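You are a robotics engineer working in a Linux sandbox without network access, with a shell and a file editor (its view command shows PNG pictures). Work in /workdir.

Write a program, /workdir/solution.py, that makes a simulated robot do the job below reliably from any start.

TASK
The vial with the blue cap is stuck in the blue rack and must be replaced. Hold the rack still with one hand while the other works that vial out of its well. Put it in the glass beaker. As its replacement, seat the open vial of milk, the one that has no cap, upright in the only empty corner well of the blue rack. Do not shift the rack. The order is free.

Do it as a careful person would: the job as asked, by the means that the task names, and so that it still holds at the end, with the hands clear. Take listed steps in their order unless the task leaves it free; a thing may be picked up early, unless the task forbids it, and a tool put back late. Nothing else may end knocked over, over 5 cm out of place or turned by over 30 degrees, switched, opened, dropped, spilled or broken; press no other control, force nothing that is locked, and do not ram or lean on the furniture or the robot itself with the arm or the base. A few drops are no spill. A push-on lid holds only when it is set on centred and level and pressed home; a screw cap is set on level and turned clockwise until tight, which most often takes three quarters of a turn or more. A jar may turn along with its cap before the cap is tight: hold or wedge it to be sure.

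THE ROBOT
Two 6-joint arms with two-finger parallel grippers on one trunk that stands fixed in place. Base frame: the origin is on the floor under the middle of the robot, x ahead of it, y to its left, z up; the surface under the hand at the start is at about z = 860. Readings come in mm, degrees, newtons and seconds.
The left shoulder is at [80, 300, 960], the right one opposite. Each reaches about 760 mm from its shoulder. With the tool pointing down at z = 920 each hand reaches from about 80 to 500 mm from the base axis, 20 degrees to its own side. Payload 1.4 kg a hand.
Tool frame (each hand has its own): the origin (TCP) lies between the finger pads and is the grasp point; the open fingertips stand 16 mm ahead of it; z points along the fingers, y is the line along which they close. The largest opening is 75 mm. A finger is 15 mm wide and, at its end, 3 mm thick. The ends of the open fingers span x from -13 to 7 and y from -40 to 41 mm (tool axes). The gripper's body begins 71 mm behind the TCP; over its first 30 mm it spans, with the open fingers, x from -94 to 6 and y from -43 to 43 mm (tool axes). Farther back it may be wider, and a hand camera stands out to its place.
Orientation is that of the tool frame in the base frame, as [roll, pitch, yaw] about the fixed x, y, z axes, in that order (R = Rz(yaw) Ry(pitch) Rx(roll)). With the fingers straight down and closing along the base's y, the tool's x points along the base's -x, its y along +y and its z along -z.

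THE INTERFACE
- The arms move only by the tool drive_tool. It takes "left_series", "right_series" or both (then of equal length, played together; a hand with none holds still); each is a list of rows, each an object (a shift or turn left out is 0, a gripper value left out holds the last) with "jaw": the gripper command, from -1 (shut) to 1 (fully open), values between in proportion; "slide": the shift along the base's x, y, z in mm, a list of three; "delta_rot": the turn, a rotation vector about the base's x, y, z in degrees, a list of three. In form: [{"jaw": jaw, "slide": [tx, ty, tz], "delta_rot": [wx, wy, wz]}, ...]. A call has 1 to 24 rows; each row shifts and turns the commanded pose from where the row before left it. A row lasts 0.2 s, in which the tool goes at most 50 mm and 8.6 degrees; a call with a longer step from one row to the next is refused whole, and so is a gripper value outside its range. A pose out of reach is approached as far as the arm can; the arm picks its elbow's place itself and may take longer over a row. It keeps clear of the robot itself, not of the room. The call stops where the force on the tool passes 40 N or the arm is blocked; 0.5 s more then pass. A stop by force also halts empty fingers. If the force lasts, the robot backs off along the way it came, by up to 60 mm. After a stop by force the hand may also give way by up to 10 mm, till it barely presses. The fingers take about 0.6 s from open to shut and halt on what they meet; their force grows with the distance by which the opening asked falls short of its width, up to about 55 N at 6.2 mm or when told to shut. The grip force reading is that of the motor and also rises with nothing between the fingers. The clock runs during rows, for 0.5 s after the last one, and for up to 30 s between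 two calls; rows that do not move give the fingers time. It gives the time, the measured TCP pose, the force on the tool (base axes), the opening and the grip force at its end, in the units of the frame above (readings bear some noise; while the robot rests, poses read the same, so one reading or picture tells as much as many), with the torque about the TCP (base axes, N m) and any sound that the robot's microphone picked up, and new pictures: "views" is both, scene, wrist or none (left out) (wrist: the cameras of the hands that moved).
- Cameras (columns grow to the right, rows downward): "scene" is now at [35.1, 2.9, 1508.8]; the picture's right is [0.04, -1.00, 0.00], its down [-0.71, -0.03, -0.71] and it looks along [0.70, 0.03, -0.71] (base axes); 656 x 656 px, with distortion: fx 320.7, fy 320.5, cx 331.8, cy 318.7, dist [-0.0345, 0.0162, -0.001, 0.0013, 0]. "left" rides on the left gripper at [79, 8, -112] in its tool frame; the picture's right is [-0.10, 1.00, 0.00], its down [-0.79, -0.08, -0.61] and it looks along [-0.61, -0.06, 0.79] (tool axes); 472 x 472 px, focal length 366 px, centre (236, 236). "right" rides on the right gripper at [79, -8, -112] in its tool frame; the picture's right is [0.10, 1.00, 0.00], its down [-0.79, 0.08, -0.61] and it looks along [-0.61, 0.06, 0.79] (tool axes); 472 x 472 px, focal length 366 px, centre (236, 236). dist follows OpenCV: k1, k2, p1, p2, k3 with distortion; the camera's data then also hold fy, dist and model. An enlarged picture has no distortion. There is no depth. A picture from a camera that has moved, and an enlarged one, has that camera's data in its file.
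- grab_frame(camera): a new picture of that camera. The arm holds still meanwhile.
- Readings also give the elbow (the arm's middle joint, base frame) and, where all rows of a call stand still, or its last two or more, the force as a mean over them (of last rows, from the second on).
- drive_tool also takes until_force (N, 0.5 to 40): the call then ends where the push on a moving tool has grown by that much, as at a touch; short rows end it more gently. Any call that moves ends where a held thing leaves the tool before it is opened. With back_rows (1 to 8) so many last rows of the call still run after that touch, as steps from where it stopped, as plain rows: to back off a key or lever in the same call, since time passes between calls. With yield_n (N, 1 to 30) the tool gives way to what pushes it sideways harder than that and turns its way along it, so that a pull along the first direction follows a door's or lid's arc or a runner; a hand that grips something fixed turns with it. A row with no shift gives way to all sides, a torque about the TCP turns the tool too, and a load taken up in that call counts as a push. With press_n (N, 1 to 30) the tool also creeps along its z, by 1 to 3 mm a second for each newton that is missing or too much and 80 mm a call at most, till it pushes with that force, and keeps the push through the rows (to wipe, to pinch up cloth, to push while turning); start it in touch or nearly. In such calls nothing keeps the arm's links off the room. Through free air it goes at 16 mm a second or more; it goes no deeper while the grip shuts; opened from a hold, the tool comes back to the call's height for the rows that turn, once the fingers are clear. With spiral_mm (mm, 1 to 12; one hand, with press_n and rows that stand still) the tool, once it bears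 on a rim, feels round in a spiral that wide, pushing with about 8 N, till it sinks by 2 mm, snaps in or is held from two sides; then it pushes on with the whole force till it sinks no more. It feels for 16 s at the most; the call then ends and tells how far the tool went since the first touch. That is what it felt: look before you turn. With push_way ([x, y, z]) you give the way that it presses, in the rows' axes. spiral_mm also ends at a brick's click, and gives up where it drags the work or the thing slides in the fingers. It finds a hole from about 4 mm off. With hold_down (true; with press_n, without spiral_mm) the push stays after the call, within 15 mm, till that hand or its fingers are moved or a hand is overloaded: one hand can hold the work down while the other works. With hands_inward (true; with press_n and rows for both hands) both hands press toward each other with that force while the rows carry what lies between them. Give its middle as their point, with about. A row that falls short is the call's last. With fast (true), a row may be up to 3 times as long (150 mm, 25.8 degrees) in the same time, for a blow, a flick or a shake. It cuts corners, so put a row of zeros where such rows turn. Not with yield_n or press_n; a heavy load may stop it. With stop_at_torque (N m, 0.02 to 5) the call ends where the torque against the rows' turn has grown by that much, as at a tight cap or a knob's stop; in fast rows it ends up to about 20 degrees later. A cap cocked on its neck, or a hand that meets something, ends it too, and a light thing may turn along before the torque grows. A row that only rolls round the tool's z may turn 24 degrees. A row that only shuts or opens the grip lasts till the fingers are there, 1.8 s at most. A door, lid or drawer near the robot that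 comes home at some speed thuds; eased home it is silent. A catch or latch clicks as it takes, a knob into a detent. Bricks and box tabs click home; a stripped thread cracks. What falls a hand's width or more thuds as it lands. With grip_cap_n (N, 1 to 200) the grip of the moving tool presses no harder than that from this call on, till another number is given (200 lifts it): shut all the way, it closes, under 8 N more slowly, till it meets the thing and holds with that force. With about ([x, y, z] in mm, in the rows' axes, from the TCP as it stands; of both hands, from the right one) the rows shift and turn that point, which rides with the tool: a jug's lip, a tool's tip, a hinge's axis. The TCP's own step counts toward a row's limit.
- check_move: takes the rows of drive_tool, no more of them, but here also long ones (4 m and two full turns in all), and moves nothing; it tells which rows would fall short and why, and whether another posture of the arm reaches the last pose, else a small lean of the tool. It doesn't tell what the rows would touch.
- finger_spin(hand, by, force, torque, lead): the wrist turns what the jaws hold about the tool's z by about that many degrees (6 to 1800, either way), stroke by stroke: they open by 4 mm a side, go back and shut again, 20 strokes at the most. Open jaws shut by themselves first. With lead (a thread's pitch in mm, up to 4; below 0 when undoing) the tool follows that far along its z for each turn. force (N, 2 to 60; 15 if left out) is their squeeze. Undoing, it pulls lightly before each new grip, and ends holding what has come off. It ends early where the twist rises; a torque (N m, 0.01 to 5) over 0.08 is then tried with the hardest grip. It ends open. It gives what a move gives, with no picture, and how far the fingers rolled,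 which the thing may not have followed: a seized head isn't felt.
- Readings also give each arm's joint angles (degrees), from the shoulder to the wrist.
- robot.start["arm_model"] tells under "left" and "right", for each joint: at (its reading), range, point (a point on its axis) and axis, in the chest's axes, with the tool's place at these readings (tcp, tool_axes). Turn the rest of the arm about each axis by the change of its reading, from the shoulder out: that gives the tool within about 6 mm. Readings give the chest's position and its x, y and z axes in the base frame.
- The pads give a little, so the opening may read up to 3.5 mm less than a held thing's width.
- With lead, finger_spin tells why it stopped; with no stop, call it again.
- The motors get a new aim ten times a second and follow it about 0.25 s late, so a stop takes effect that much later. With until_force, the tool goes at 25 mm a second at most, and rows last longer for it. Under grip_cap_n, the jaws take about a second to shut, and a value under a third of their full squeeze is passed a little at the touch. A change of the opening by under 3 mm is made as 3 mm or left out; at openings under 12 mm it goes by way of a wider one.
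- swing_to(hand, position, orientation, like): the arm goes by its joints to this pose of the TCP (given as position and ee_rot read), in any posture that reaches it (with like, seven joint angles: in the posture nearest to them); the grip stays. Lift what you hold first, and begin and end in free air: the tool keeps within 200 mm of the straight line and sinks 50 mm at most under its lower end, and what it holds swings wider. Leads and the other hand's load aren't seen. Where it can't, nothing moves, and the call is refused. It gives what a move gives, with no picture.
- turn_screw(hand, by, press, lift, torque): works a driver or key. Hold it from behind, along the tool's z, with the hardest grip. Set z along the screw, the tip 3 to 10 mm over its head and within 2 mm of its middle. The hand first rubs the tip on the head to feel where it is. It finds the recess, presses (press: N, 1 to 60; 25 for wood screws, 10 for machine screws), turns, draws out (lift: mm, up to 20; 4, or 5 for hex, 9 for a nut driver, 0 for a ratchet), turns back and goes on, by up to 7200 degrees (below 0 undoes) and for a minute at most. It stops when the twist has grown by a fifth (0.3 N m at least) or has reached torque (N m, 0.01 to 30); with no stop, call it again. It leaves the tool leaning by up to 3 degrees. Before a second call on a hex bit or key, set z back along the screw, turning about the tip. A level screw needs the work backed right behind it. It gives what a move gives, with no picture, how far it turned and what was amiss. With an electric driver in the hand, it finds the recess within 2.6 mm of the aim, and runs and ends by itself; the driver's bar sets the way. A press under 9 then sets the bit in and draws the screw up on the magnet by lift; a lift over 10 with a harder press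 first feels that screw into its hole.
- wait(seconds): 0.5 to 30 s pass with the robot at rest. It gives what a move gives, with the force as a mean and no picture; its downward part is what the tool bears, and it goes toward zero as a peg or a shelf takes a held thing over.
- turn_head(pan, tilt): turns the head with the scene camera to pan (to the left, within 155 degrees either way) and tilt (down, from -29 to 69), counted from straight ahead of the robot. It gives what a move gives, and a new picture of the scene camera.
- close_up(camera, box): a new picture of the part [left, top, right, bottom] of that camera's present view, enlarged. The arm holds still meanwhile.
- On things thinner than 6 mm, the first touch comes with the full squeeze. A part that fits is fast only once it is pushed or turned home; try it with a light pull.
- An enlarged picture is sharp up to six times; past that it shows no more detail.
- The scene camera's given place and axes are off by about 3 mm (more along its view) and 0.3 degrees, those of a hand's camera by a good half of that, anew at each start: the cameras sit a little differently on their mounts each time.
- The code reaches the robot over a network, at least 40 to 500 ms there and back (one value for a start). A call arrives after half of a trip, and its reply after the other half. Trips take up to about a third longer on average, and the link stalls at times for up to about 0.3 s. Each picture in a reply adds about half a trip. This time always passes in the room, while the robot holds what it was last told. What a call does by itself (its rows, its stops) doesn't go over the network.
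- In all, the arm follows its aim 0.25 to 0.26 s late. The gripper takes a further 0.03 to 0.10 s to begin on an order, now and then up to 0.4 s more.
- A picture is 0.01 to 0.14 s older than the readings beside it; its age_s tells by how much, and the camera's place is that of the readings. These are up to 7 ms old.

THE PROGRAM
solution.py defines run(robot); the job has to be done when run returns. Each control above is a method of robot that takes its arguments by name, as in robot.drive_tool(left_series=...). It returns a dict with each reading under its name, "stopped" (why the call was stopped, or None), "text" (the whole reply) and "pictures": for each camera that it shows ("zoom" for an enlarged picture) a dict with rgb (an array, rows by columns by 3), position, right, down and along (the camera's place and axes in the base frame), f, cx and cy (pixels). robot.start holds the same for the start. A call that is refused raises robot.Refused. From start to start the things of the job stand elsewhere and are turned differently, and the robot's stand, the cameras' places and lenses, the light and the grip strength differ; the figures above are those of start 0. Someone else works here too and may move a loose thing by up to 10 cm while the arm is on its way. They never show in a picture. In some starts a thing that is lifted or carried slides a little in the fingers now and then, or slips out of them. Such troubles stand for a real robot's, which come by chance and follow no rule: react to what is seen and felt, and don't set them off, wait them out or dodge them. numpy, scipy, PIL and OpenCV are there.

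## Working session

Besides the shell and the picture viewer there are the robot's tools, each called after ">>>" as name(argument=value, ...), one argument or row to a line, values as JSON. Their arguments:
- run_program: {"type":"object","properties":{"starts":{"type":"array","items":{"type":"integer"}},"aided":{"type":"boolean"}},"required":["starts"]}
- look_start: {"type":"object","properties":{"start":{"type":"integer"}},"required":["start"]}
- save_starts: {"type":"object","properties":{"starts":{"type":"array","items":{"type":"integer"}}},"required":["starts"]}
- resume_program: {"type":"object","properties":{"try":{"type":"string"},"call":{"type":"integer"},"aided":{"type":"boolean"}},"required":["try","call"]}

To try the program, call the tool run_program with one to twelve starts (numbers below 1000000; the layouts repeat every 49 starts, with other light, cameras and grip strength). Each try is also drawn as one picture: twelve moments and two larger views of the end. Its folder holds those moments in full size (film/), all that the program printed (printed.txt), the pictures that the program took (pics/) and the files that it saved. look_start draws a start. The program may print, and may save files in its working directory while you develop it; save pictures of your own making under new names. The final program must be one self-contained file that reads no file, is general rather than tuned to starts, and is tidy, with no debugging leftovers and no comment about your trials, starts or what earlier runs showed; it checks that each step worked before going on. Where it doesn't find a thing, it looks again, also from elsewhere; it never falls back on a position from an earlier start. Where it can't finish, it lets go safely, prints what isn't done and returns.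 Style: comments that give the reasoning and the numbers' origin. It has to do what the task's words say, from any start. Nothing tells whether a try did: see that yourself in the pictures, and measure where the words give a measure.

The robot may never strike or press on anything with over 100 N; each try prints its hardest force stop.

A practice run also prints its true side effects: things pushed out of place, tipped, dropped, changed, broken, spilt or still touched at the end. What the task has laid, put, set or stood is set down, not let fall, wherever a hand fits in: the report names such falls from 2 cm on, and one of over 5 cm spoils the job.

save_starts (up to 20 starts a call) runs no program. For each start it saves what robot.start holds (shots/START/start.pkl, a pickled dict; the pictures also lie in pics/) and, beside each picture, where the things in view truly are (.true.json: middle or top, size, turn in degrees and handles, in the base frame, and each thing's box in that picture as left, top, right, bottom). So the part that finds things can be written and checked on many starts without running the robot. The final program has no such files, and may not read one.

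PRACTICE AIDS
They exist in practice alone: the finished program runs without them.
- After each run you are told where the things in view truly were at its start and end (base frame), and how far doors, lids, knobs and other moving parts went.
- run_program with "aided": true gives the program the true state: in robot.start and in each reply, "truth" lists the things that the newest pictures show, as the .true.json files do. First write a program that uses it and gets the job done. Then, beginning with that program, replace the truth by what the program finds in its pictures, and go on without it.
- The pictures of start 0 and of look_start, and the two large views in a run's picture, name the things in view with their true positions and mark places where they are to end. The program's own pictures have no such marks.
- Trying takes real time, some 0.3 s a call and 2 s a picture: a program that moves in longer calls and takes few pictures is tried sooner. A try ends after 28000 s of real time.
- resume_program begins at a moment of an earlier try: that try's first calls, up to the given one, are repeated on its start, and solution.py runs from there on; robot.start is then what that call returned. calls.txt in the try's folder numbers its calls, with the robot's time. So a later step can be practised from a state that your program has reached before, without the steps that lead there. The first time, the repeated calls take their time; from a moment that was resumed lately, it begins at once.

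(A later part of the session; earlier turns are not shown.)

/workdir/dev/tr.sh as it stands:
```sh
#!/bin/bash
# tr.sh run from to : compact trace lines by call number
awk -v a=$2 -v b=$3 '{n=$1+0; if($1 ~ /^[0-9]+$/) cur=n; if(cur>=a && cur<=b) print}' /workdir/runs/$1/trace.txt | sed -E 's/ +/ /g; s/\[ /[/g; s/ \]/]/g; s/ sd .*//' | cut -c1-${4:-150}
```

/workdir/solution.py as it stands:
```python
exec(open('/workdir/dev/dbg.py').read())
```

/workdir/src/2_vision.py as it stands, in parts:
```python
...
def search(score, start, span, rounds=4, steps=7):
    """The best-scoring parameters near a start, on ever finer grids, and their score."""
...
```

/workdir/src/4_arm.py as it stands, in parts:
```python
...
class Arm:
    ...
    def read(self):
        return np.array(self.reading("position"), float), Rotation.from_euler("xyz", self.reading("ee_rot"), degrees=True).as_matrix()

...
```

```bash
cd /workdir; dev/tr.sh 018_start5 123 132 170; echo; dev/tr.sh 024_start92 119 130 170; ls runs | grep -c start; grep -l "pick_up" runs/*/trace.txt | wc -l
```

```text
123 276.1 L pick_up [503.1 -88.2 934.7] lag [-3.1 2.9 1.1] [0.3 0. -0.2] F [-4 3 0] gap 64.3 0
124 279.1 L grasp [505.3 -90.5 936.5] lag [-0.8 0.6 2.8] [-0.3 -0.3 0.1] F [0 -1 1] gap 33.3 26
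125 281.7 L raise_to [504. -88.4 944.9] b[505.1 -90.1 870.5] lag [-2.2 2.7 -11.4] [0.8 1. 0.2] F [-6 4 -2] gap 33.3 27
126 fit milk [505.9 -91. 871.9] moved [1.2 0. 1.4] lean [0.1 -0.] 0.82 ERR [-2.5 -1.5 2.9] tilt 2
126 fit milk [506.1 -91.2 871.8] moved [1.5 0. 1.3] lean [-0.2 0.2] 0.72 ERR [-2.5 -1.4 2.8] tilt 2
!! 127 STOPPED stopped in row 5 (left hand): the held thing left the tool; the commanded pose is now the measured one
127 285.5 L raise_to [506.1 -90.2 992.6] lag [0. 0. 0.] [0. 0. 0.] F [1 -2 -1] gap 0.0 42
the left hand was stopped: stopped in row 5 (left hand): the held thing left the tool; the commanded pose is now the measured one
129 293.1 L park [302.4 480.5 1080.] lag [2.8 0. -0.] [0.3 -0.4 -0.3] F [2 0 1] gap 0.0 43
130 head TRUE vial[502.7 -9.1 860.] t0 beaker[575.7 -251.1] vial[509.7 -93.1 860.] t0
131 head TRUE vial[502.7 -9.1 860.] t0 beaker[575.7 -251.1] vial[509.7 -93.1 860.] t0
 find_beaker [571.8 -252.9 955.] 0.86
132 head TRUE vial[502.7 -9.1 860.] t0 beaker[575.7 -251.1] vial[509.7 -93.1 860.] t0
 find_milk [509. -92.8] 1.00
132> plan_routes L t52 a6 b72 s-10/+0 f14 c25

119 211.5 L pick_up [504. -198.2 933.2] lag [-1.6 0.2 7.] [-0.2 -0.5 0.3] F [-6 6 -1] gap 63.7 0
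120 212.7 L pick_up [505.1 -198.9 932.4] lag [-0.9 -0.6 8.5] [-0.4 -0.6 0.4] F [-3 3 1] gap 63.7 0
121 214.1 L pick_up [505. -198.2 930.7] lag [-0.7 -0.5 8.7] [-0.4 -0.7 0.4] F [6 -6 1] gap 63.7 0
122 view pick_up TRUE beaker[692.2 -330.2] vial[508.2 -204.2 860.] t0
122 fit milk [509.5 -203. 863.1] moved [0.1 0.4 0.7] lean [0.2 -0.2] 0.30 ERR [0.1 1.7 3.1] tilt 0
123 218.7 L grasp [504.1 -198.6 928.8] lag [-1.6 -0.9 6.8] [-0.3 -0.4 0.2] F [-8 6 0] gap 32.8 27
!! 124 STOPPED stopped in row 7 (left hand): the held thing left the tool; the commanded pose is now the measured one
124 221.0 L raise_to [503.8 -197.6 958.7] lag [0. 0. 0.] [0. 0. 0.] F [-8 7 -2] gap 13.3 0
Setback: the left hand was stopped: stopped in row 7 (left hand): the held thing left the tool; the commanded pose is now the measured one.
125 222.6 L back_off [503.5 -197.7 985.8] lag [-0.1 -0.3 9.1] [-0.6 -0.5 0.] F [-6 5 -1] gap 0.0 44
126 224.6 L back_off [492.9 -185.5 1022.4] lag [0.3 -0.6 -6.6] [0.5 0.4 0.1] F [-1 0 -1] gap 0.0 44
128 232.1 L park [302.6 481.2 1082.] lag [3.1 0.6 2.] [0.1 -0.5 -0.2] F [2 1 1] gap 0.0 44
129 head TRUE beaker[692.2 -330.2] vial[508.2 -202.2 860.] t0
130 head TRUE beaker[692.2 -330.2] vial[508.2 -202.2 860.] t0
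 find_beaker [690.1 -326.2] 0.81
98
61
```

```bash
cd /workdir; cat > dev/x_lift.py <<'E'
import numpy as np
np.set_printoptions(precision=2,suppress=True,linewidth=200)
H='right'
def show(r,tag=''):
    T=r.get('truth') or []; p=np.array(r[H+'_position'])
    o=[]
    ts=[x for x in T if x['name']=='spare vial' and 'centre' in x]
    if ts:
        t=min(ts,key=lambda x:np.linalg.norm(np.subtract(x['centre'],p))); o.append('%s t%s rel %s'%(t['centre'],t.get('tilt'),np.array(t['centre'])-p))
    print(tag,r['time'],p,'F',np.array(r[H+'_ft_force']),r[H+'_finger_gap'],round(r[H+'_grasp_force']),' '.join(o),r.get('heard') or '',r['stopped'] or '')
def go(robot,rows,tag='',**k):
    r=robot.drive_tool(**{H+'_series':rows},views='wrist',**k); show(r,tag); return r
def run(robot):
    go(robot,[{}],'rest')
    for i in range(12):
        r=go(robot,[{'slide':[0,0,5.2]}]*2,'up%d'%i)
        if r['stopped']: break
E
echo "exec(open('/workdir/dev/x_lift.py').read())" > solution.py
```

```text
(no output)
```

>>> resume_program(
  try="036_start145",
  call=139,
  aided=true,
)

```text
start 145: the program ran to its end; ended at 240 s after 11 calls; force stops 0; side effects: spilled 29 ml or g; something was spilt; picture: runs/037_start145/film.png
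truly, at the start (base frame, mm): sample rack middle [566.0, 112.0, 903.0], turned 176.0 degrees; lab beaker middle [583.0, -284.0, 907.0], turned 144.0 degrees; spare vial middle [620.0, -168.0, 898.0], turned -31.0 degrees; vial cap middle [548.0, 183.0, 958.0], turned -94.0 degrees; sample vial middle [400.0, 56.0, 923.0], turned -94.0 degrees; vial cap middle [400.0, 56.0, 958.0], turned -94.0 degrees; vial cap middle [446.0, 52.0, 958.0], turned -94.0 degrees; vial cap middle [492.0, 48.0, 958.0], turned -94.0 degrees; right bench drawer middle [552.0, -113.0, 718.0], slid to 0.0 (shut 0.0, open 360.0); vial cap middle [538.0, 45.0, 958.0], turned -94.0 degrees; mixer switch middle [698.0, -190.0, 896.0], turned to 0.0 degrees (shut 0.0, open 60.0); vial cap middle [584.0, 41.0, 958.0], turned -94.0 degrees; count button middle [728.0, 295.0, 932.0], slid to -0.0 (shut 0.0, open 3.0); vial cap middle [629.0, 38.0, 958.0], turned -94.0 degrees; right bay front latch middle [692.0, 475.0, 984.0], turned to 90.0 degrees (shut 0.0, open 90.0); sample vial middle [732.0, 168.0, 923.0], turned -94.0 degrees
truly, at the end (base frame, mm): sample rack middle [566.0, 112.0, 903.0], turned 176.0 degrees; lab beaker middle [583.0, -284.0, 907.0], turned 144.0 degrees; spare vial middle [623.0, -188.0, 877.0], turned 4.0 degrees; vial cap middle [586.0, -282.0, 937.0], turned -147.0 degrees; mixer switch middle [698.0, -190.0, 896.0], turned to 0.0 degrees (shut 0.0, open 60.0); mixer cup middle [790.0, -160.0, 958.0], slid to -0.0 (shut 0.0, open 4.0); vortex mixer middle [778.0, -160.0, 903.0], turned -90.0 degrees; vial cap middle [629.0, 38.0, 958.0], turned -94.0 degrees; vial cap middle [675.0, 34.0, 958.0], turned -94.0 degrees; vial cap middle [583.0, 41.0, 958.0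], turned -94.0 degrees; vial cap middle [721.0, 31.0, 958.0], turned -94.0 degrees; vial cap middle [538.0, 45.0, 958.0], turned -94.0 degrees; vial cap middle [492.0, 48.0, 958.0], turned -94.0 degrees; vortex mixer cord middle [793.0, -327.0, 870.0]; vial cap middle [446.0, 51.0, 958.0], turned -94.0 degrees; right bench drawer middle [552.0, -113.0, 718.0], slid to 0.0 (shut 0.0, open 360.0)
truly, parts that move: right bench drawer slides from 0 (shut) to 360 (open) mm: 0 at the start, 0 to 0 on the way, 0 at the end; mixer switch turns from 0 (shut) to 60 (open) degrees: 0 at the start, 0 to 0 on the way, 0 at the end; count button slides from 0 (shut) to 3 (open) mm: -0 at the start, -0 to -0 on the way, -0 at the end; right bay front latch turns from 0 (shut) to 90 (open) degrees: 90 at the start, 90 to 90 on the way, 90 at the end; mixer cup slides from 0 (shut) to 4 (open) mm: -0 at the start, -0 to -0 on the way, -0 at the end
rest 228.2 [ 620.6 -170.9  927.4] F [-5.2 -1.6 -0.5] 33.8 29 [620.0, -169.0, 898.0] t1 rel [ -0.6   1.9 -29.4]  
up0 229.2 [ 620.4 -170.6  931.1] F [-3.3 -1.6 -2. ] 33.8 29 [620.0, -169.0, 901.0] t1 rel [ -0.4   1.6 -30.1]  
up1 230.3 [ 620.1 -170.5  935.4] F [-7.7 -2.5 -3.2] 33.8 29 [619.0, -169.0, 905.0] t1 rel [ -1.1   1.5 -30.4]  
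up2 231.3 [ 621.  -171.3  942.3] F [-1.5 -0.4 -2.8] 33.8 29 [620.0, -169.0, 912.0] t2 rel [ -1.    2.3 -30.3]  
up3 232.4 [ 621.  -171.5  950.6] F [-0.4 -1.3 -1.8] 33.8 29 [619.0, -169.0, 920.0] t2 rel [ -2.    2.5 -30.6]  
up4 233.4 [ 621.1 -172.   962.1] F [-1.4  0.9 -3.2] 33.8 29 [619.0, -169.0, 932.0] t2 rel [ -2.1   3.  -30.1]  
up5 234.4 [ 620.8 -171.6  971.9] F [-4.5 -1.  -4. ] 33.8 29 [619.0, -169.0, 942.0] t2 rel [ -1.8   2.6 -29.9]  
up6 235.5 [ 621.1 -172.   982. ] F [-0.8  0.  -2.9] 33.8 29 [620.0, -169.0, 952.0] t2 rel [ -1.1   3.  -30. ]  
up7 236.5 [ 621.7 -171.2  993. ] F [ 0.1  0.2 -2.5] 33.8 29 [620.0, -169.0, 963.0] t2 rel [ -1.7   2.2 -30. ]  
up8 237.6 [ 621.2 -170.8 1003.7] F [-2.  -0.4 -5.1] 33.8 29 [620.0, -169.0, 973.0] t2 rel [ -1.2   1.8 -30.7]  
up9 239.8 [ 623.  -170.7 1019.6] F [-1.6 -0.8 -0.4] 0.0 40 [623.0, -188.0, 877.0] t90 rel [   0.   -17.3 -142.6]  stopped in row 2 (right hand): the held thing left the tool; the commanded pose is now the measured one
```

```bash
cd /workdir; cat >> dev/x_lift.py <<'E'
def run(robot):
    go(robot,[{'jaw':-1},{},{},{},{},{}],'grip',grip_cap_n=200)
    go(robot,[{'slide':[0,0,7]}]*18,'up')
E
```

```text
(no output)
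```

>>> resume_program(
  try="036_start145",
  call=138,
  aided=true,
)

```text
start 145: the program ran to its end; ended at 231 s after 2 calls; force stops 0; side effects: spilled 29 ml or g; something was spilt; picture: runs/038_start145/film.png
truly, at the start (base frame, mm): sample rack middle [566.0, 112.0, 903.0], turned 176.0 degrees; lab beaker middle [583.0, -284.0, 907.0], turned 144.0 degrees; spare vial middle [620.0, -168.0, 898.0], turned -31.0 degrees; vial cap middle [548.0, 183.0, 958.0], turned -94.0 degrees; sample vial middle [400.0, 56.0, 923.0], turned -94.0 degrees; vial cap middle [400.0, 56.0, 958.0], turned -94.0 degrees; vial cap middle [446.0, 52.0, 958.0], turned -94.0 degrees; vial cap middle [492.0, 48.0, 958.0], turned -94.0 degrees; right bench drawer middle [552.0, -113.0, 718.0], slid to 0.0 (shut 0.0, open 360.0); vial cap middle [538.0, 45.0, 958.0], turned -94.0 degrees; mixer switch middle [698.0, -190.0, 896.0], turned to 0.0 degrees (shut 0.0, open 60.0); vial cap middle [584.0, 41.0, 958.0], turned -94.0 degrees; count button middle [728.0, 295.0, 932.0], slid to -0.0 (shut 0.0, open 3.0); vial cap middle [629.0, 38.0, 958.0], turned -94.0 degrees; right bay front latch middle [692.0, 475.0, 984.0], turned to 90.0 degrees (shut 0.0, open 90.0); sample vial middle [732.0, 168.0, 923.0], turned -94.0 degrees
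truly, at the end (base frame, mm): sample rack middle [566.0, 112.0, 903.0], turned 176.0 degrees; lab beaker middle [583.0, -284.0, 907.0], turned 143.0 degrees; spare vial middle [628.0, -191.0, 877.0], turned -2.0 degrees; vial cap middle [586.0, -282.0, 937.0], turned -147.0 degrees; mixer switch middle [698.0, -190.0, 896.0], turned to 0.0 degrees (shut 0.0, open 60.0); mixer cup middle [790.0, -160.0, 958.0], slid to -0.0 (shut 0.0, open 4.0); vortex mixer middle [778.0, -160.0, 903.0], turned -90.0 degrees; vial cap middle [629.0, 38.0, 958.0], turned -94.0 degrees; vial cap middle [675.0, 34.0, 958.0], turned -94.0 degrees; vial cap middle [583.0, 41.0, 958.0], turned -94.0 degrees; vial cap middle [721.0, 31.0, 958.0], turned -94.0 degrees; vial cap middle [538.0, 45.0, 958.0], turned -94.0 degrees; vial cap middle [492.0, 48.0, 958.0], turned -94.0 degrees; vortex mixer cord middle [793.0, -327.0, 870.0]; vial cap middle [446.0, 51.0, 958.0], turned -94.0 degrees; vial cap middle [400.0, 55.0, 958.0], turned -94.0 degrees
truly, parts that move: right bench drawer slides from 0 (shut) to 360 (open) mm: 0 at the start, 0 to 0 on the way, 0 at the end; mixer switch turns from 0 (shut) to 60 (open) degrees: 0 at the start, 0 to 0 on the way, 0 at the end; count button slides from 0 (shut) to 3 (open) mm: -0 at the start, -0 to -0 on the way, -0 at the end; right bay front latch turns from 0 (shut) to 90 (open) degrees: 90 at the start, 90 to 90 on the way, 90 at the end; mixer cup slides from 0 (shut) to 4 (open) mm: -0 at the start, -0 to -0 on the way, -0 at the end
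grip 227.0 [ 620.4 -170.7  928. ] F [-5.2 -1.5 -0.5] 33.5 59 [620.0, -169.0, 898.0] t1 rel [ -0.4   1.7 -30. ]  
up 230.9 [ 624.9 -171.1 1038.3] F [ 1.5  0.1 -1.7] 0.0 45 [623.0, -193.0, 878.0] t88 rel [  -1.9  -21.9 -160.3]  stopped in row 17 (right hand): the held thing left the tool; the commanded pose is now the measured one
```

```bash
cd /workdir; cat >> dev/x_lift.py <<'E'
def run(robot):
    go(robot,[{'jaw':-1},{},{},{},{},{}],'grip',grip_cap_n=10)
    go(robot,[{'slide':[0,0,7]}]*18,'up')
E
```

```text
(no output)
```

>>> resume_program(
  try="036_start145",
  call=138,
  aided=true,
)

```text
start 145: the program ran to its end; ended at 233 s after 2 calls; force stops 0; side effects: spare vial is still touched; picture: runs/039_start145/film.png
truly, at the start (base frame, mm): sample rack middle [566.0, 112.0, 903.0], turned 176.0 degrees; lab beaker middle [583.0, -284.0, 907.0], turned 144.0 degrees; spare vial middle [620.0, -168.0, 898.0], turned -31.0 degrees; vial cap middle [548.0, 183.0, 958.0], turned -94.0 degrees; sample vial middle [400.0, 56.0, 923.0], turned -94.0 degrees; vial cap middle [400.0, 56.0, 958.0], turned -94.0 degrees; vial cap middle [446.0, 52.0, 958.0], turned -94.0 degrees; vial cap middle [492.0, 48.0, 958.0], turned -94.0 degrees; right bench drawer middle [552.0, -113.0, 718.0], slid to 0.0 (shut 0.0, open 360.0); vial cap middle [538.0, 45.0, 958.0], turned -94.0 degrees; mixer switch middle [698.0, -190.0, 896.0], turned to 0.0 degrees (shut 0.0, open 60.0); vial cap middle [584.0, 41.0, 958.0], turned -94.0 degrees; count button middle [728.0, 295.0, 932.0], slid to -0.0 (shut 0.0, open 3.0); vial cap middle [629.0, 38.0, 958.0], turned -94.0 degrees; right bay front latch middle [692.0, 475.0, 984.0], turned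 to 90.0 degrees (shut 0.0, open 90.0); sample vial middle [732.0, 168.0, 923.0], turned -94.0 degrees
truly, at the end (base frame, mm): sample rack middle [566.0, 112.0, 903.0], turned 176.0 degrees; lab beaker middle [583.0, -284.0, 907.0], turned 144.0 degrees; spare vial middle [622.0, -168.0, 1016.0], turned -31.0 degrees; vial cap middle [586.0, -282.0, 937.0], turned -147.0 degrees; mixer switch middle [698.0, -190.0, 896.0], turned to 0.0 degrees (shut 0.0, open 60.0); mixer cup middle [790.0, -160.0, 958.0], slid to -0.0 (shut 0.0, open 4.0); vortex mixer middle [778.0, -160.0, 903.0], turned -90.0 degrees; vial cap middle [629.0, 38.0, 958.0], turned -94.0 degrees; vial cap middle [675.0, 34.0, 958.0], turned -94.0 degrees; vial cap middle [583.0, 41.0, 958.0], turned -94.0 degrees; vial cap middle [721.0, 31.0, 958.0], turned -94.0 degrees; vial cap middle [538.0, 45.0, 958.0], turned -94.0 degrees; vial cap middle [492.0, 48.0, 958.0], turned -94.0 degrees; vial cap middle [446.0, 51.0, 958.0], turned -94.0 degrees; vortex mixer cord middle [793.0, -327.0, 870.0]; vial cap middle [400.0, 55.0, 958.0], turned -94.0 degrees
truly, parts that move: right bench drawer slides from 0 (shut) to 360 (open) mm: 0 at the start, 0 to 0 on the way, 0 at the end; mixer switch turns from 0 (shut) to 60 (open) degrees: 0 at the start, 0 to 0 on the way, 0 at the end; count button slides from 0 (shut) to 3 (open) mm: -0 at the start, -0 to -0 on the way, -0 at the end; right bay front latch turns from 0 (shut) to 90 (open) degrees: 90 at the start, 90 to 90 on the way, 90 at the end; mixer cup slides from 0 (shut) to 4 (open) mm: -0 at the start, -0 to -0 on the way, -0 at the end
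grip 228.8 [ 620.4 -170.5  927.4] F [-5.2 -2.1  0.2] 34.2 8 [620.0, -169.0, 898.0] t1 rel [ -0.4   1.5 -29.4]  
up 233.0 [ 622.8 -171.  1045.7] F [-7.  -3.2 -5.8] 34.2 8 [622.0, -168.0, 1016.0] t1 rel [ -0.8   3.  -29.7]
```

```bash
cd /workdir; cat src/2_vision.py | sed -n 215,434p
```

```text
    """Points on vials: so far from the axis, so high along it, and so far round it from the eye's side."""
    axes = np.broadcast_to(axes, bottoms.shape)
    across = np.cross(axes, eye - bottoms)
    across /= length(across)[:, None]
    out = vec(radius * np.cos(np.radians(angle)), radius * np.sin(np.radians(angle))) @ np.stack([np.cross(across, axes), across], 1)
    height = height - level * out[..., 2] / np.maximum(axes[:, 2:], 0.5)      # a liquid's top stays level
    return bottoms[:, None] + height[..., None] * axes[:, None] + out


def edge_points(vial):
    """Twenty points on each of a vial's edges, as on_vial takes them."""
    return np.concatenate([np.linspace(first, last, 20) for first, last in EDGES[vial]]).T


def silhouette(view, vial, bottoms, axes, grown):
    """Pixels round what shows best of vials, the milk or the blue cap, grown by some mm."""
    radius, low, high = SHOWN_PART[vial]
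    eye_height = np.mean(((view.position - bottoms) * axes).sum(-1))
    side, arc = np.linspace(low + 2, high - 2, 8), np.linspace(-75, 75, 9)
    height = np.r_[side, side, low - grown + 0 * arc, high + grown + 0 * arc]
    angle = np.r_[GRAZE + 0 * side, -GRAZE + 0 * side, arc + 180 * (eye_height < low), arc + 180 * (eye_height > high)]
    return view.pixels(on_vial(view.position, bottoms, axes, radius + grown, height, angle, (vial == "milk") * (height > high - 2)))


def vial_match(view, vial, bottoms, axes, width):
    """How well vials at these poses stand out from what is round them in a picture (1: fully)."""
    inner, outer = (silhouette(view, vial, bottoms, axes, grown) for grown in (-width, width))
    blue = sample(view.blue, inner)
    step = sample(view.light, inner) - sample(view.light, outer)
    if vial == "milk":      # glare on the steel can be brighter than milk, but that is the exception
        match = np.tanh(np.maximum(step, -0.5 * step) / 0.3) * (1 - blue)
    else:
        match = np.tanh((np.abs(step) + blue - sample(view.blue, outer)) / 0.6) * blue
    return (match * view.inside(outer)).mean(1)


def fit_vial(view, vial, bottom, axis, doubt, lean_doubt):
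    """Lay a vial on a hand's picture. Gives its bottom, its axis and how clearly its edges show.

    Before the picture, its place is in doubt by some mm and its lean by some degrees.
    """
    # Steps go sideways, up and away in the picture, and lean sideways and away: each shows on its own.
    middle_height = np.mean(SHOWN_PART[vial][1:])
    middle = bottom + middle_height * axis
    away = (middle - view.position) / length(middle - view.position)
    sideways = np.cross(away, axis) / length(np.cross(away, axis))
    shifts, leans = np.array([sideways, np.cross(sideways, away), away]), np.array([sideways, np.cross(axis, sideways)])
    scale = view.f / length(middle - view.position)             # pixels to the mm

    def pose(steps):
        axes = axis + np.tan(np.radians(steps[:, 3:])) @ leans
        axes /= length(axes)[:, None]
        return middle + steps[:, :3] @ shifts - middle_height * axes, axes

    def unlikely(steps):
        return 0.004 * length(steps / [doubt, doubt, doubt, lean_doubt / 2, lean_doubt]) ** 2

    def edge_pixels(steps):
        return view.pixels(on_vial(view.position, *pose(steps), *edge_points(vial)))

    def normals_at(pixels):
        along = np.gradient(pixels.reshape(-1, 20, 2), axis=1).reshape(-1, 2)
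        return vec(along[:, 1], -along[:, 0]) / length(along)[:, None]

    def edginess(pixels, normals, width):
        """How much of an edge crosses each pixel (0 to 1); along a curve, bubbles average out."""
        half = max(1.0, width * scale) * normals
        jump = view.colours(pixels + half) - view.colours(pixels - half)
        jump = uniform_filter1d((jump * view.inside(pixels)[..., None]).reshape(len(pixels), -1, 20, 3), 5, 2)
        return (length(jump) / (length(jump) + 0.2)).reshape(len(pixels), -1)

    def refine(step):
        for span in ([1.5, 2.4, 10, 4, 8], [0.8, 1.6, 6, 2, 5], [0.3, 0.4, 2, 0.6, 2], [0.1, 0.15, 0.7, 0.25, 0.7]):
            pixels = edge_pixels(step[None])[0]
            normals, pitch = normals_at(pixels), 0.1 * scale
            table = edginess(pixels + (np.arange(-60, 61) * pitch)[:, None, None] * normals, normals, max(0.25, 0.25 * span[1]))
            slopes = ((edge_pixels(step + 0.1 * np.eye(5)) - pixels) * normals).sum(-1) / 0.1 / pitch
            tried = grid(*(np.linspace(-s, s, n) for s, n in zip(span, (5, 13, 11, 5, 7)))).reshape(-1, 5)
            scores = table[np.clip(np.rint(tried @ slopes).astype(int) + 60, 0, 120), np.arange(len(pixels))].mean(1)
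            step = step + tried[(scores - unlikely(step + tried)).argmax()]
        seen = view.inside(pixels)
        return step, (table[60] - np.median(table, 0))[seen].sum() / max(seen.sum(), 60)

    # Colour and outline narrow the search down; against the rack, only edges tell where a blue cap is.
    spans, strides = 2.5 * np.array([doubt, doubt, min(doubt, 6), 0, lean_doubt]), [2.5, 2.5, 6, 1, 6]
    tried = grid(*(np.arange(-(s // d), s // d + 1) * d for s, d in zip(spans, strides))).reshape(-1, 5)
    tried = tried[np.argsort(unlikely(tried) - vial_match(view, vial, *pose(tried), 2.5))[:400]]
    pixels, starts = edge_pixels(tried), []
    scores = edginess(pixels, normals_at(pixels[0]), 1.5).mean(1) - unlikely(tried)
    for _ in range(3):
        starts.append(tried[scores.argmax()])
        scores[length(tried[:, :2] - starts[-1][:2]) < 4] = -np.inf
    step, clarity = max(map(refine, starts), key=lambda fit: fit[1] - unlikely(fit[0]))
    bottoms, axes = pose(step[None])
    DEBUG.update(edges=np.zeros((0, 2)), pixels=edge_pixels(step[None])[0], match=vial_match(view, vial, bottoms, axes, 1.5)[0])  #DBG
    return bottoms[0], axes[0], clarity


def find_milk(view, world, near, span):
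    """Where a cylinder of milk, brighter than what is round it, stands; and how well it matches."""
    def bright(xy):
        inner, outer = (silhouette(view, "milk", at_height(xy, BENCH), UP, grown) for grown in (-2.5, 2.5))
        step = np.clip((sample(view.light, inner) - sample(view.light, outer)) / 0.3, -0.5, 1) * view.inside(outer)
        # Not where the line of sight crosses the rack: there a white cap would pass for milk.
        crossing = xy + (view.position[:2] - xy) * (CAP_TOP - CAP_H / 2 - BENCH - 20) / (view.position[2] - BENCH - 20)
        return step.mean(1) * (np.minimum(world.off_rack(xy), world.off_rack(crossing)) > 0)

    tried = grid(*(np.arange(c - span, c + span + 1, 3.0) for c in near)).reshape(-1, 2)
    start = tried[np.concatenate([bright(part) for part in np.array_split(tried, 1 + len(tried) // 8000)]).argmax()]
    return search(bright, start, [3, 3])


def find_cap(view, world, near, span):
    """Where a blue-capped vial stands outside the rack, and how much of its cap shows."""
    box = np.array([at_height(world.from_rack((RACK_HALF + 4) * corner), z) for corner in grid((-1, 1), (-1, 1)).reshape(-1, 2)
                    for z in (BENCH, PEG_TOP)])
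    blue = cv2.fillConvexPoly(view.blue.astype(np.uint8), cv2.convexHull(view.pixels(box).astype(np.int32)), 0)
    sliver = int(9 * view.f / length(at_height(near, BEAKER_RIM) - view.position))     # 9 mm: what may stick out of that box
    count, _, stats, middles = cv2.connectedComponentsWithStats(cv2.morphologyEx(blue, cv2.MORPH_OPEN, np.ones((sliver, sliver))))
    rays = view.rays(middles[1:])
    caps = view.position + rays * ((BENCH + CAPPED_H - CAP_H / 2 - view.position[2]) / rays[:, 2:])
    shares = stats[1:, cv2.CC_STAT_AREA] * (length(caps - view.position) / view.f) ** 2 / (np.pi * CAP_R**2)
    shares *= (np.abs(caps[:, :2] - near) < span).all(1) & (shares < 2)
    return (caps[shares.argmax(), :2], shares.max()) if count > 1 else (near, 0.0)


def hides(eye, rays, xy, radius=CAP_R, top=CAP_TOP):
    """Which rays from the eye meet a capped vial that stands in the rack at xy."""
    climb = np.where(np.abs(rays[..., 2]) < 1e-6, 1e-6, rays[..., 2])
    first, last = np.maximum(np.sort([(RACK_TOP - eye[2]) / climb, (top - eye[2]) / climb], 0), 0)
    to_axis = xy - eye[:2]
    nearest = np.clip(rays[..., :2] @ to_axis / ((rays[..., :2] ** 2).sum(-1) + 1e-9), first, last)
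    return (last > 0) & (length(nearest[..., None] * rays[..., :2] - to_axis) < radius)


def well_rims(view, world):
    """Points on the empty wells' rims that a camera sees: in space, in the picture, and outward."""
    middles = world.from_rack(WELLS[world.contents == EMPTY])
    outward = np.tile(circle(24), (len(middles), 1))
    middles = np.repeat(middles, 24, 0)
    points = at_height(middles + WELL_R * outward, RACK_TOP - CHAMFER)
    sight = view.position - points
    near_side = (sight[:, :2] * outward).sum(1) > sight[:, 2]       # there the chamfer's top hides its foot
    points[near_side] += CHAMFER * at_height(outward, 1.0)[near_side]
    seen = (sight[:, 2] > 10) & (-sight @ view.axes[:, 2] > 25)
    for xy in world.from_rack(WELLS[world.contents != EMPTY]):
        seen &= ~hides(view.position, -sight, xy, CAP_R + 2, CAP_TOP + 1)
    pixels = view.pixels(points)
    along = view.pixels(points + 0.1 * vec(-outward[:, 1], outward[:, 0], 0)) - pixels
    normals = vec(along[:, 1], -along[:, 0]) / (length(along)[:, None] + 1e-9)
    size = ((pixels - view.pixels(at_height(middles, RACK_TOP))) * normals).sum(1)
    seen &= view.inside(pixels) & (np.abs(size) > 3)
    return points[seen], pixels[seen], (normals * np.sign(size)[:, None])[seen]


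def rack_guesses(view, world, pivot):
    """Turns of a hand's camera (up to 11 degrees) that lay the rack roughly on the picture, best first."""
    cell, pad = 4, 18
    size = view.blue.shape[0] // cell
    brightest = cv2.dilate(view.rgb[..., 2] * view.blue, np.ones((41, 41), np.uint8))
    dark = view.blue & (view.rgb[..., 2] < 0.62 * brightest)
    other = ~view.blue & (view.rgb.max(-1) > 70)        # the black fingers tell nothing
    face, hole, other = (cv2.resize(m.astype(np.float32), (size, size), interpolation=cv2.INTER_AREA)
                         for m in (view.blue & ~dark, dark, other))
    steps = (np.arange(-pad, size + pad) + 0.5) * cell - 0.5
    guesses = []
    for roll in (-4, 0, 4):
        axes = view.axes @ turn(2, roll)
        rays = view.rays(grid(steps, steps)[..., ::-1]) @ view.axes @ axes.T
        eye, local = at_height(world.to_rack(view.position), view.position[2]), rays @ turn(2, world.rack_yaw) + 1e-9
        low, high = (at_height(-RACK_HALF, BENCH + 15) - eye) / local, (at_height(RACK_HALF, RACK_TOP) - eye) / local
        body = np.maximum(np.minimum(low, high).max(-1), 0) < np.maximum(low, high).min(-1)
        top = eye[:2] + local[..., :2] * high[..., 2:]
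        wells = (high[..., 2] > 0) & (np.abs(top) < [4 * PITCH, 2 * PITCH]).all(-1) & (length(top % PITCH - PITCH / 2) < WELL_R + 0.5)
        drawn = np.where(wells, 2, body.astype(int))
        for k in sorted(np.nonzero(world.contents)[0], key=lambda k: -length(WELLS[k] - eye[:2])):
            drawn[hides(eye, local, WELLS[k])] = world.contents[k] == BLUE
        match = sum(cv2.matchTemplate((drawn == kind).astype(np.float32), worth, cv2.TM_CCORR)
                    for kind, worth in enumerate((-face - hole, face - hole / 2 - other, hole - face - other / 2)))
        for row, column in np.argwhere(match == cv2.dilate(match, np.ones((5, 5)))):
            R = axes @ from_rotvec(np.degrees([pad - row, column - pad, 0]) * cell / view.f) @ view.axes.T
            guesses.append((match[row, column], np.r_[(R - np.eye(3)) @ (pivot - view.position), to_rotvec(R)]))
    return [step for _, step in sorted(guesses, key=lambda g: -g[0])[:4]]


def fit_rack(view, world, pivot, step, prior, reaches=(14, 10, 7, 4, 3, 2, 2)):
    """Move a camera by a step about a pivot till the wells' rims lie on the picture's edges.

    Gives the step, what the picture alone tells of it (information matrix and vector), and the
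    number of rim points that then lie within a pixel of an edge.
    """
    for reach in reaches:
        points, pixels, normals = well_rims(view.moved(step, pivot), world)
        if len(points) < 12:
            return step, None, None, 0
        offsets = np.arange(-reach - 1.5, reach + 1.6, 0.5)
        lines = pixels[:, None] + offsets[:, None] * normals[:, None]
        level, blue = sample(view.blue_light, lines), sample(view.blueness, lines)
        rise = (level[:, 4:] - level[:, :-4]) * (blue[:, 4:] > 0.3) * (blue[:, :-4] > 0.15)
        k = np.clip(rise.argmax(1), 1, rise.shape[1] - 2)
        before, peak, after = (rise[np.arange(len(k)), k + d] for d in (-1, 0, 1))
        found = (peak > 0.08) & (peak >= before) & (peak >= after)
        if found.sum() < 12:
            return step, None, None, 0
        offset = offsets[k + 2] + 0.25 * (before - after) / np.minimum(before - 2 * peak + after, -1e-6)
        points, edges, normals = points[found], (pixels + offset[:, None] * normals)[found], normals[found]

        def misses(s):
            return ((view.moved(s, pivot).pixels(points) - edges) * normals).sum(1)

        for _ in range(3):
            miss = misses(step)
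            slopes = np.array([misses(step + 0.01 * e) - miss for e in np.eye(6)]).T / 0.01
            weight = 1 / (1 + (miss / (0.25 * reach)) ** 2) / (0.5 * reach) ** 2
            information = slopes.T @ (slopes * weight[:, None])
            evidence = information @ step - slopes.T @ (weight * miss)
            step = np.linalg.solve(information + prior, evidence)
    return step, information, evidence, int((np.abs(misses(step)) < 1).sum())
```

```bash
cd /workdir; python3 - <<'E'
import glob,re,numpy as np
rows=[]
for f in sorted(glob.glob('runs/0[2-3]*/trace.txt')):
    L=open(f).read().splitlines(); k=None
    for i,l in enumerate(L):
        if re.match(r'\s*\d+\s+view face',l) and i+1<len(L) and ' fit ' in L[i+1]:
            seq=[]
            for m in L[i+1:i+22]:
                if 'grasp' in m or 'Setback' in m or 'view face' in m: break
                g=re.search(r'fit (\w+) \[(.*?)\] moved \[(.*?)\] lean \[.*?\] ([\d.]+)',m)
                if g: seq.append((g[1],np.array(g[2].split(),float),np.array(g[3].split(),float),float(g[4])))
            if seq: rows.append((f.split('/')[1],seq))
for n,s in rows: print(n,s[0][0],' | '.join('%.0f z%+.0f c%.2f'%(np.hypot(*x[2][:2]),x[1][2]-860,x[3]) for x in s))
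E
grep -h find_milk runs/0[2-3]*/trace.txt | awk '{print $NF}' | sort | uniq -c | awk '{printf "%s:%s ",$2,$1}'
```

```text
025_start102 blue 1 z-1 c0.35 | 1 z-1 c0.48 | 1 z-1 c0.41
025_start102 milk 5 z-4 c0.35 | 4 z-2 c0.38 | 1 z-4 c0.36
025_start105 milk 4 z-5 c0.39 | 3 z-3 c0.42 | 1 z-3 c0.38
025_start107 blue 7 z-19 c0.13
025_start107 blue 26 z-12 c0.14
025_start107 blue 21 z-19 c0.15
025_start107 blue 24 z-27 c0.12
025_start107 blue 27 z-22 c0.16
025_start107 blue 15 z-32 c0.13
025_start107 blue 39 z+34 c0.12
025_start107 blue 21 z+24 c0.10
025_start107 blue 27 z+18 c0.11
025_start107 blue 26 z-20 c0.16
025_start107 blue 2 z-32 c0.15
025_start107 blue 23 z-13 c0.13
025_start107 blue 34 z+30 c0.13
025_start107 blue 13 z+15 c0.12
025_start107 blue 10 z-4 c0.09
025_start107 blue 15 z-33 c0.12
025_start107 blue 27 z-22 c0.16
025_start107 blue 16 z-31 c0.13
025_start107 blue 22 z-22 c0.14
025_start107 blue 31 z-22 c0.15
025_start107 blue 14 z-20 c0.13
025_start107 milk 8 z-7 c0.40 | 3 z-6 c0.39 | 2 z-5 c0.38
025_start109 milk 9 z+1 c0.42 | 0 z+0 c0.46 | 0 z-0 c0.47
025_start116 blue 4 z-3 c0.37 | 2 z-1 c0.47 | 1 z-1 c0.41
025_start116 milk 7 z-2 c0.36 | 2 z-2 c0.37 | 1 z-4 c0.34
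025_start116 milk 4 z+4 c0.40 | 3 z+2 c0.38 | 1 z+2 c0.34
025_start117 blue 2 z-8 c0.33 | 0 z-6 c0.45 | 1 z-6 c0.35
025_start117 milk 3 z-4 c0.29 | 4 z+1 c0.29 | 1 z+1 c0.29
025_start118 milk 5 z-6 c0.37 | 2 z-4 c0.39 | 1 z-4 c0.38
025_start120 blue 5 z-3 c0.37 | 3 z-3 c0.50 | 3 z-2 c0.45
025_start120 milk 2 z-0 c0.32 | 3 z+1 c0.36 | 1 z+2 c0.32
035_start107 milk 8 z-7 c0.39 | 3 z-6 c0.38 | 2 z-5 c0.37
035_start122 blue 2 z-3 c0.35 | 4 z-3 c0.43 | 2 z-2 c0.39
035_start122 milk 2 z-5 c0.37 | 1 z-5 c0.38 | 1 z-4 c0.39
035_start122 milk 3 z-2 c0.33 | 3 z+1 c0.33 | 0 z+2 c0.26
035_start126 blue 3 z-3 c0.37 | 1 z-2 c0.44 | 0 z-2 c0.43
035_start126 milk 6 z-4 c0.36 | 5 z-2 c0.40 | 0 z-2 c0.39
035_start127 blue 5 z-7 c0.35 | 1 z-4 c0.37 | 1 z-4 c0.39
035_start127 milk 7 z+5 c0.32 | 6 z+6 c0.34 | 3 z+5 c0.34
035_start128 blue 5 z-3 c0.37 | 1 z-1 c0.50 | 1 z-1 c0.47
035_start128 milk 20 z-8 c0.27 | 10 z-4 c0.31 | 4 z-2 c0.29
035_start129 blue 3 z-5 c0.37 | 0 z-4 c0.43 | 0 z-4 c0.42
035_start129 milk 5 z+1 c0.32 | 1 z-1 c0.31 | 2 z+0 c0.26
035_start131 blue 2 z-6 c0.33 | 1 z-4 c0.46 | 1 z-4 c0.43
035_start131 milk 6 z-0 c0.31 | 8 z+1 c0.28 | 2 z+0 c0.33
035_start132 milk 3 z-7 c0.39 | 3 z-6 c0.36 | 1 z-6 c0.36
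036_start133 milk 5 z-9 c0.34 | 2 z-6 c0.39 | 1 z-5 c0.38
036_start135 milk 6 z-3 c0.40 | 2 z-2 c0.47 | 1 z-2 c0.44
036_start137 blue 1 z+2 c0.39 | 2 z+1 c0.48 | 1 z+1 c0.43
036_start137 milk 2 z+0 c0.41 | 1 z+0 c0.47 | 1 z+0 c0.46
036_start139 blue 4 z+5 c0.37 | 1 z+3 c0.45 | 1 z+3 c0.41
036_start139 milk 6 z+6 c0.37 | 3 z+4 c0.39 | 2 z+5 c0.33
036_start139 milk 51 z+22 c0.31
036_start139 milk 38 z-7 c0.04
036_start139 milk 40 z+9 c0.03
036_start139 milk 42 z-14 c0.03
036_start139 milk 0 z+0 c0.00
036_start139 milk 0 z+0 c0.00
036_start139 milk 38 z-11 c0.16
036_start139 milk 45 z-32 c0.11
036_start139 milk 18 z-24 c0.06
036_start139 milk 21 z+12 c0.11
036_start139 milk 30 z-27 c0.03
036_start139 milk 0 z+0 c0.00
036_start139 milk 0 z+0 c0.00
036_start140 blue 3 z-3 c0.35 | 3 z-3 c0.42 | 4 z-2 c0.41
036_start140 milk 2 z-5 c0.41 | 3 z-4 c0.42 | 1 z-4 c0.36
036_start143 blue 4 z+2 c0.32 | 3 z-0 c0.36 | 1 z-0 c0.37
036_start143 milk 2 z-2 c0.39 | 3 z-3 c0.49 | 1 z-4 c0.42
036_start144 blue 2 z-3 c0.32 | 0 z-2 c0.40 | 1 z-1 c0.45
036_start144 milk 6 z-2 c0.46 | 3 z-2 c0.51 | 1 z-2 c0.46
036_start144 milk 3 z-2 c0.27 | 4 z+2 c0.28 | 1 z+3 c0.28
036_start145 blue 4 z-6 c0.32 | 2 z-3 c0.40 | 2 z-4 c0.40
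036_start145 milk 1 z-3 c0.45 | 1 z-2 c0.58 | 2 z-2 c0.55
036_start145 milk 21 z+40 c0.14
036_start145 milk 28 z+32 c0.19 | 16 z+53 c0.31
036_start146 blue 3 z-7 c0.33 | 1 z-6 c0.36 | 1 z-5 c0.39
036_start146 milk 2 z-5 c0.38 | 2 z-4 c0.40 | 0 z-3 c0.39
036_start146 milk 3 z+2 c0.37 | 1 z+2 c0.33 | 1 z+3 c0.30
0.00:1 0.38:2 0.39:2 0.53:1 0.54:3 0.55:3 0.56:8 0.57:1 0.58:2 0.59:1 0.60:2 0.62:5 0.63:15 0.64:8 0.65:11 0.66:13 0.67:12 0.68:13 0.69:7 0.70:5 0.71:3 0.72:2 0.79:1 0.82:1 0.83:2 0.84:2 0.85:1 0.87:3 0.88:1 0.97:7 0.98:5 0.99:16 1.00:142 
```

```bash
cd /workdir; python3 - <<'E'
import glob,re,numpy as np,collections
M=collections.defaultdict(list)
for f in sorted(glob.glob('runs/02[4-5]*/trace.txt')+glob.glob('runs/03[5-6]*/trace.txt')):
    if f.endswith(('139/trace.txt','145/trace.txt','025_start107/trace.txt')): continue
    for l in open(f):
        g=re.match(r'\s*(\d+)\s+[\d.]+ [LR] (\w+).*lag \[(.*?)\] \[(.*?)\]',l)
        if g: M[g[2]].append((np.linalg.norm(np.array(g[3].split(),float)),f.split('/')[1],g[1]))
for k,v in M.items():
    v.sort(reverse=True); print(k,len(v),'median %.0f'%np.median([x[0] for x in v]),[('%.0f'%a,b[4:],c) for a,b,c in v[:4]])
E
grep -n "CLEAR" src/2_vision.py; cat dev/ed.py
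```

```text
rise 120 median 4 [('8', 'start75', '2'), ('7', 'start131', '2'), ('7', 'start117', '3'), ('7', 'start135', '1')]
calibrate 90 median 5 [('11', 'start143', '139'), ('10', 'start63', '97'), ('9', 'start105', '100'), ('9', 'start135', '95')]
hold_rack 264 median 6 [('74', 'start72', '22'), ('73', 'start93', '24'), ('72', 'start120', '23'), ('72', 'start137', '22')]
pull_out 204 median 5 [('10', 'start63', '32'), ('9', 'start92', '32'), ('9', 'start63', '31'), ('9', 'start118', '25')]
grasp 86 median 4 [('9', 'start128', '137'), ('8', 'start127', '136'), ('7', 'start92', '123'), ('7', 'start117', '34')]
raise_to 155 median 4 [('17', 'start92', '145'), ('17', 'start127', '137'), ('17', 'start63', '95'), ('16', 'start62', '41')]
let_go_of 60 median 6 [('14', 'start72', '42'), ('13', 'start72', '43'), ('12', 'start128', '46'), ('11', 'start129', '52')]
park 121 median 4 [('7', 'start116', '206'), ('6', 'start133', '78'), ('6', 'start146', '78'), ('6', 'start120', '164')]
stand 189 median 4 [('10', 'start146', '56'), ('9', 'start92', '50'), ('8', 'start127', '53'), ('8', 'start127', '52')]
lower 975 median 5 [('37', 'start105', '71'), ('33', 'start72', '112'), ('33', 'start105', '70'), ('28', 'start105', '69')]
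let_go 55 median 4 [('9', 'start92', '174'), ('9', 'start75', '200'), ('9', 'start120', '161'), ('9', 'start62', '117')]
back_off 189 median 9 [('19', 'start62', '118'), ('15', 'start102', '115'), ('15', 'start118', '70'), ('14', 'start105', '77')]
face 93 median 4 [('10', 'start102', '87'), ('8', 'start76', '47'), ('7', 'start128', '91'), ('7', 'start92', '134')]
pick_up 382 median 4 [('11', 'start92', '116'), ('10', 'start92', '137'), ('10', 'start117', '127'), ('9', 'start92', '136')]
put_in_be 171 median 4 [('24', 'start105', '73'), ('15', 'start72', '110'), ('13', 'start102', '91'), ('13', 'start126', '119')]
seat 217 median 4 [('16', 'start137', '145'), ('16', 'start137', '144'), ('15', 'start137', '146'), ('15', 'start137', '149')]
withdraw 5 median 3 [('17', 'start72', '132'), ('8', 'start72', '113'), ('3', 'start93', '93'), ('2', 'start72', '95')]
work_loos 179 median 5 [('13', 'start132', '42'), ('13', 'start143', '42'), ('13', 'start143', '43'), ('13', 'start129', '46')]
26:CLEAR = 0.18            # fit_vial's clarity is 0.25 to 0.55 on a vial, and about 0.1 on anything else
def edit(f, *pairs):
    f='/workdir/src/'+f+'.py' if '/' not in f else f
    s=open(f).read()
    for a,b in pairs:
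        if isinstance(a,tuple):
            i=s.index(a[0]); j=s.index(a[1],i) if a[1] else len(s); s=s[:i]+b+s[j:]
        else:
            assert s.count(a)==1,(a,s.count(a)); s=s.replace(a,b)
    open(f,'w').write(s)
```

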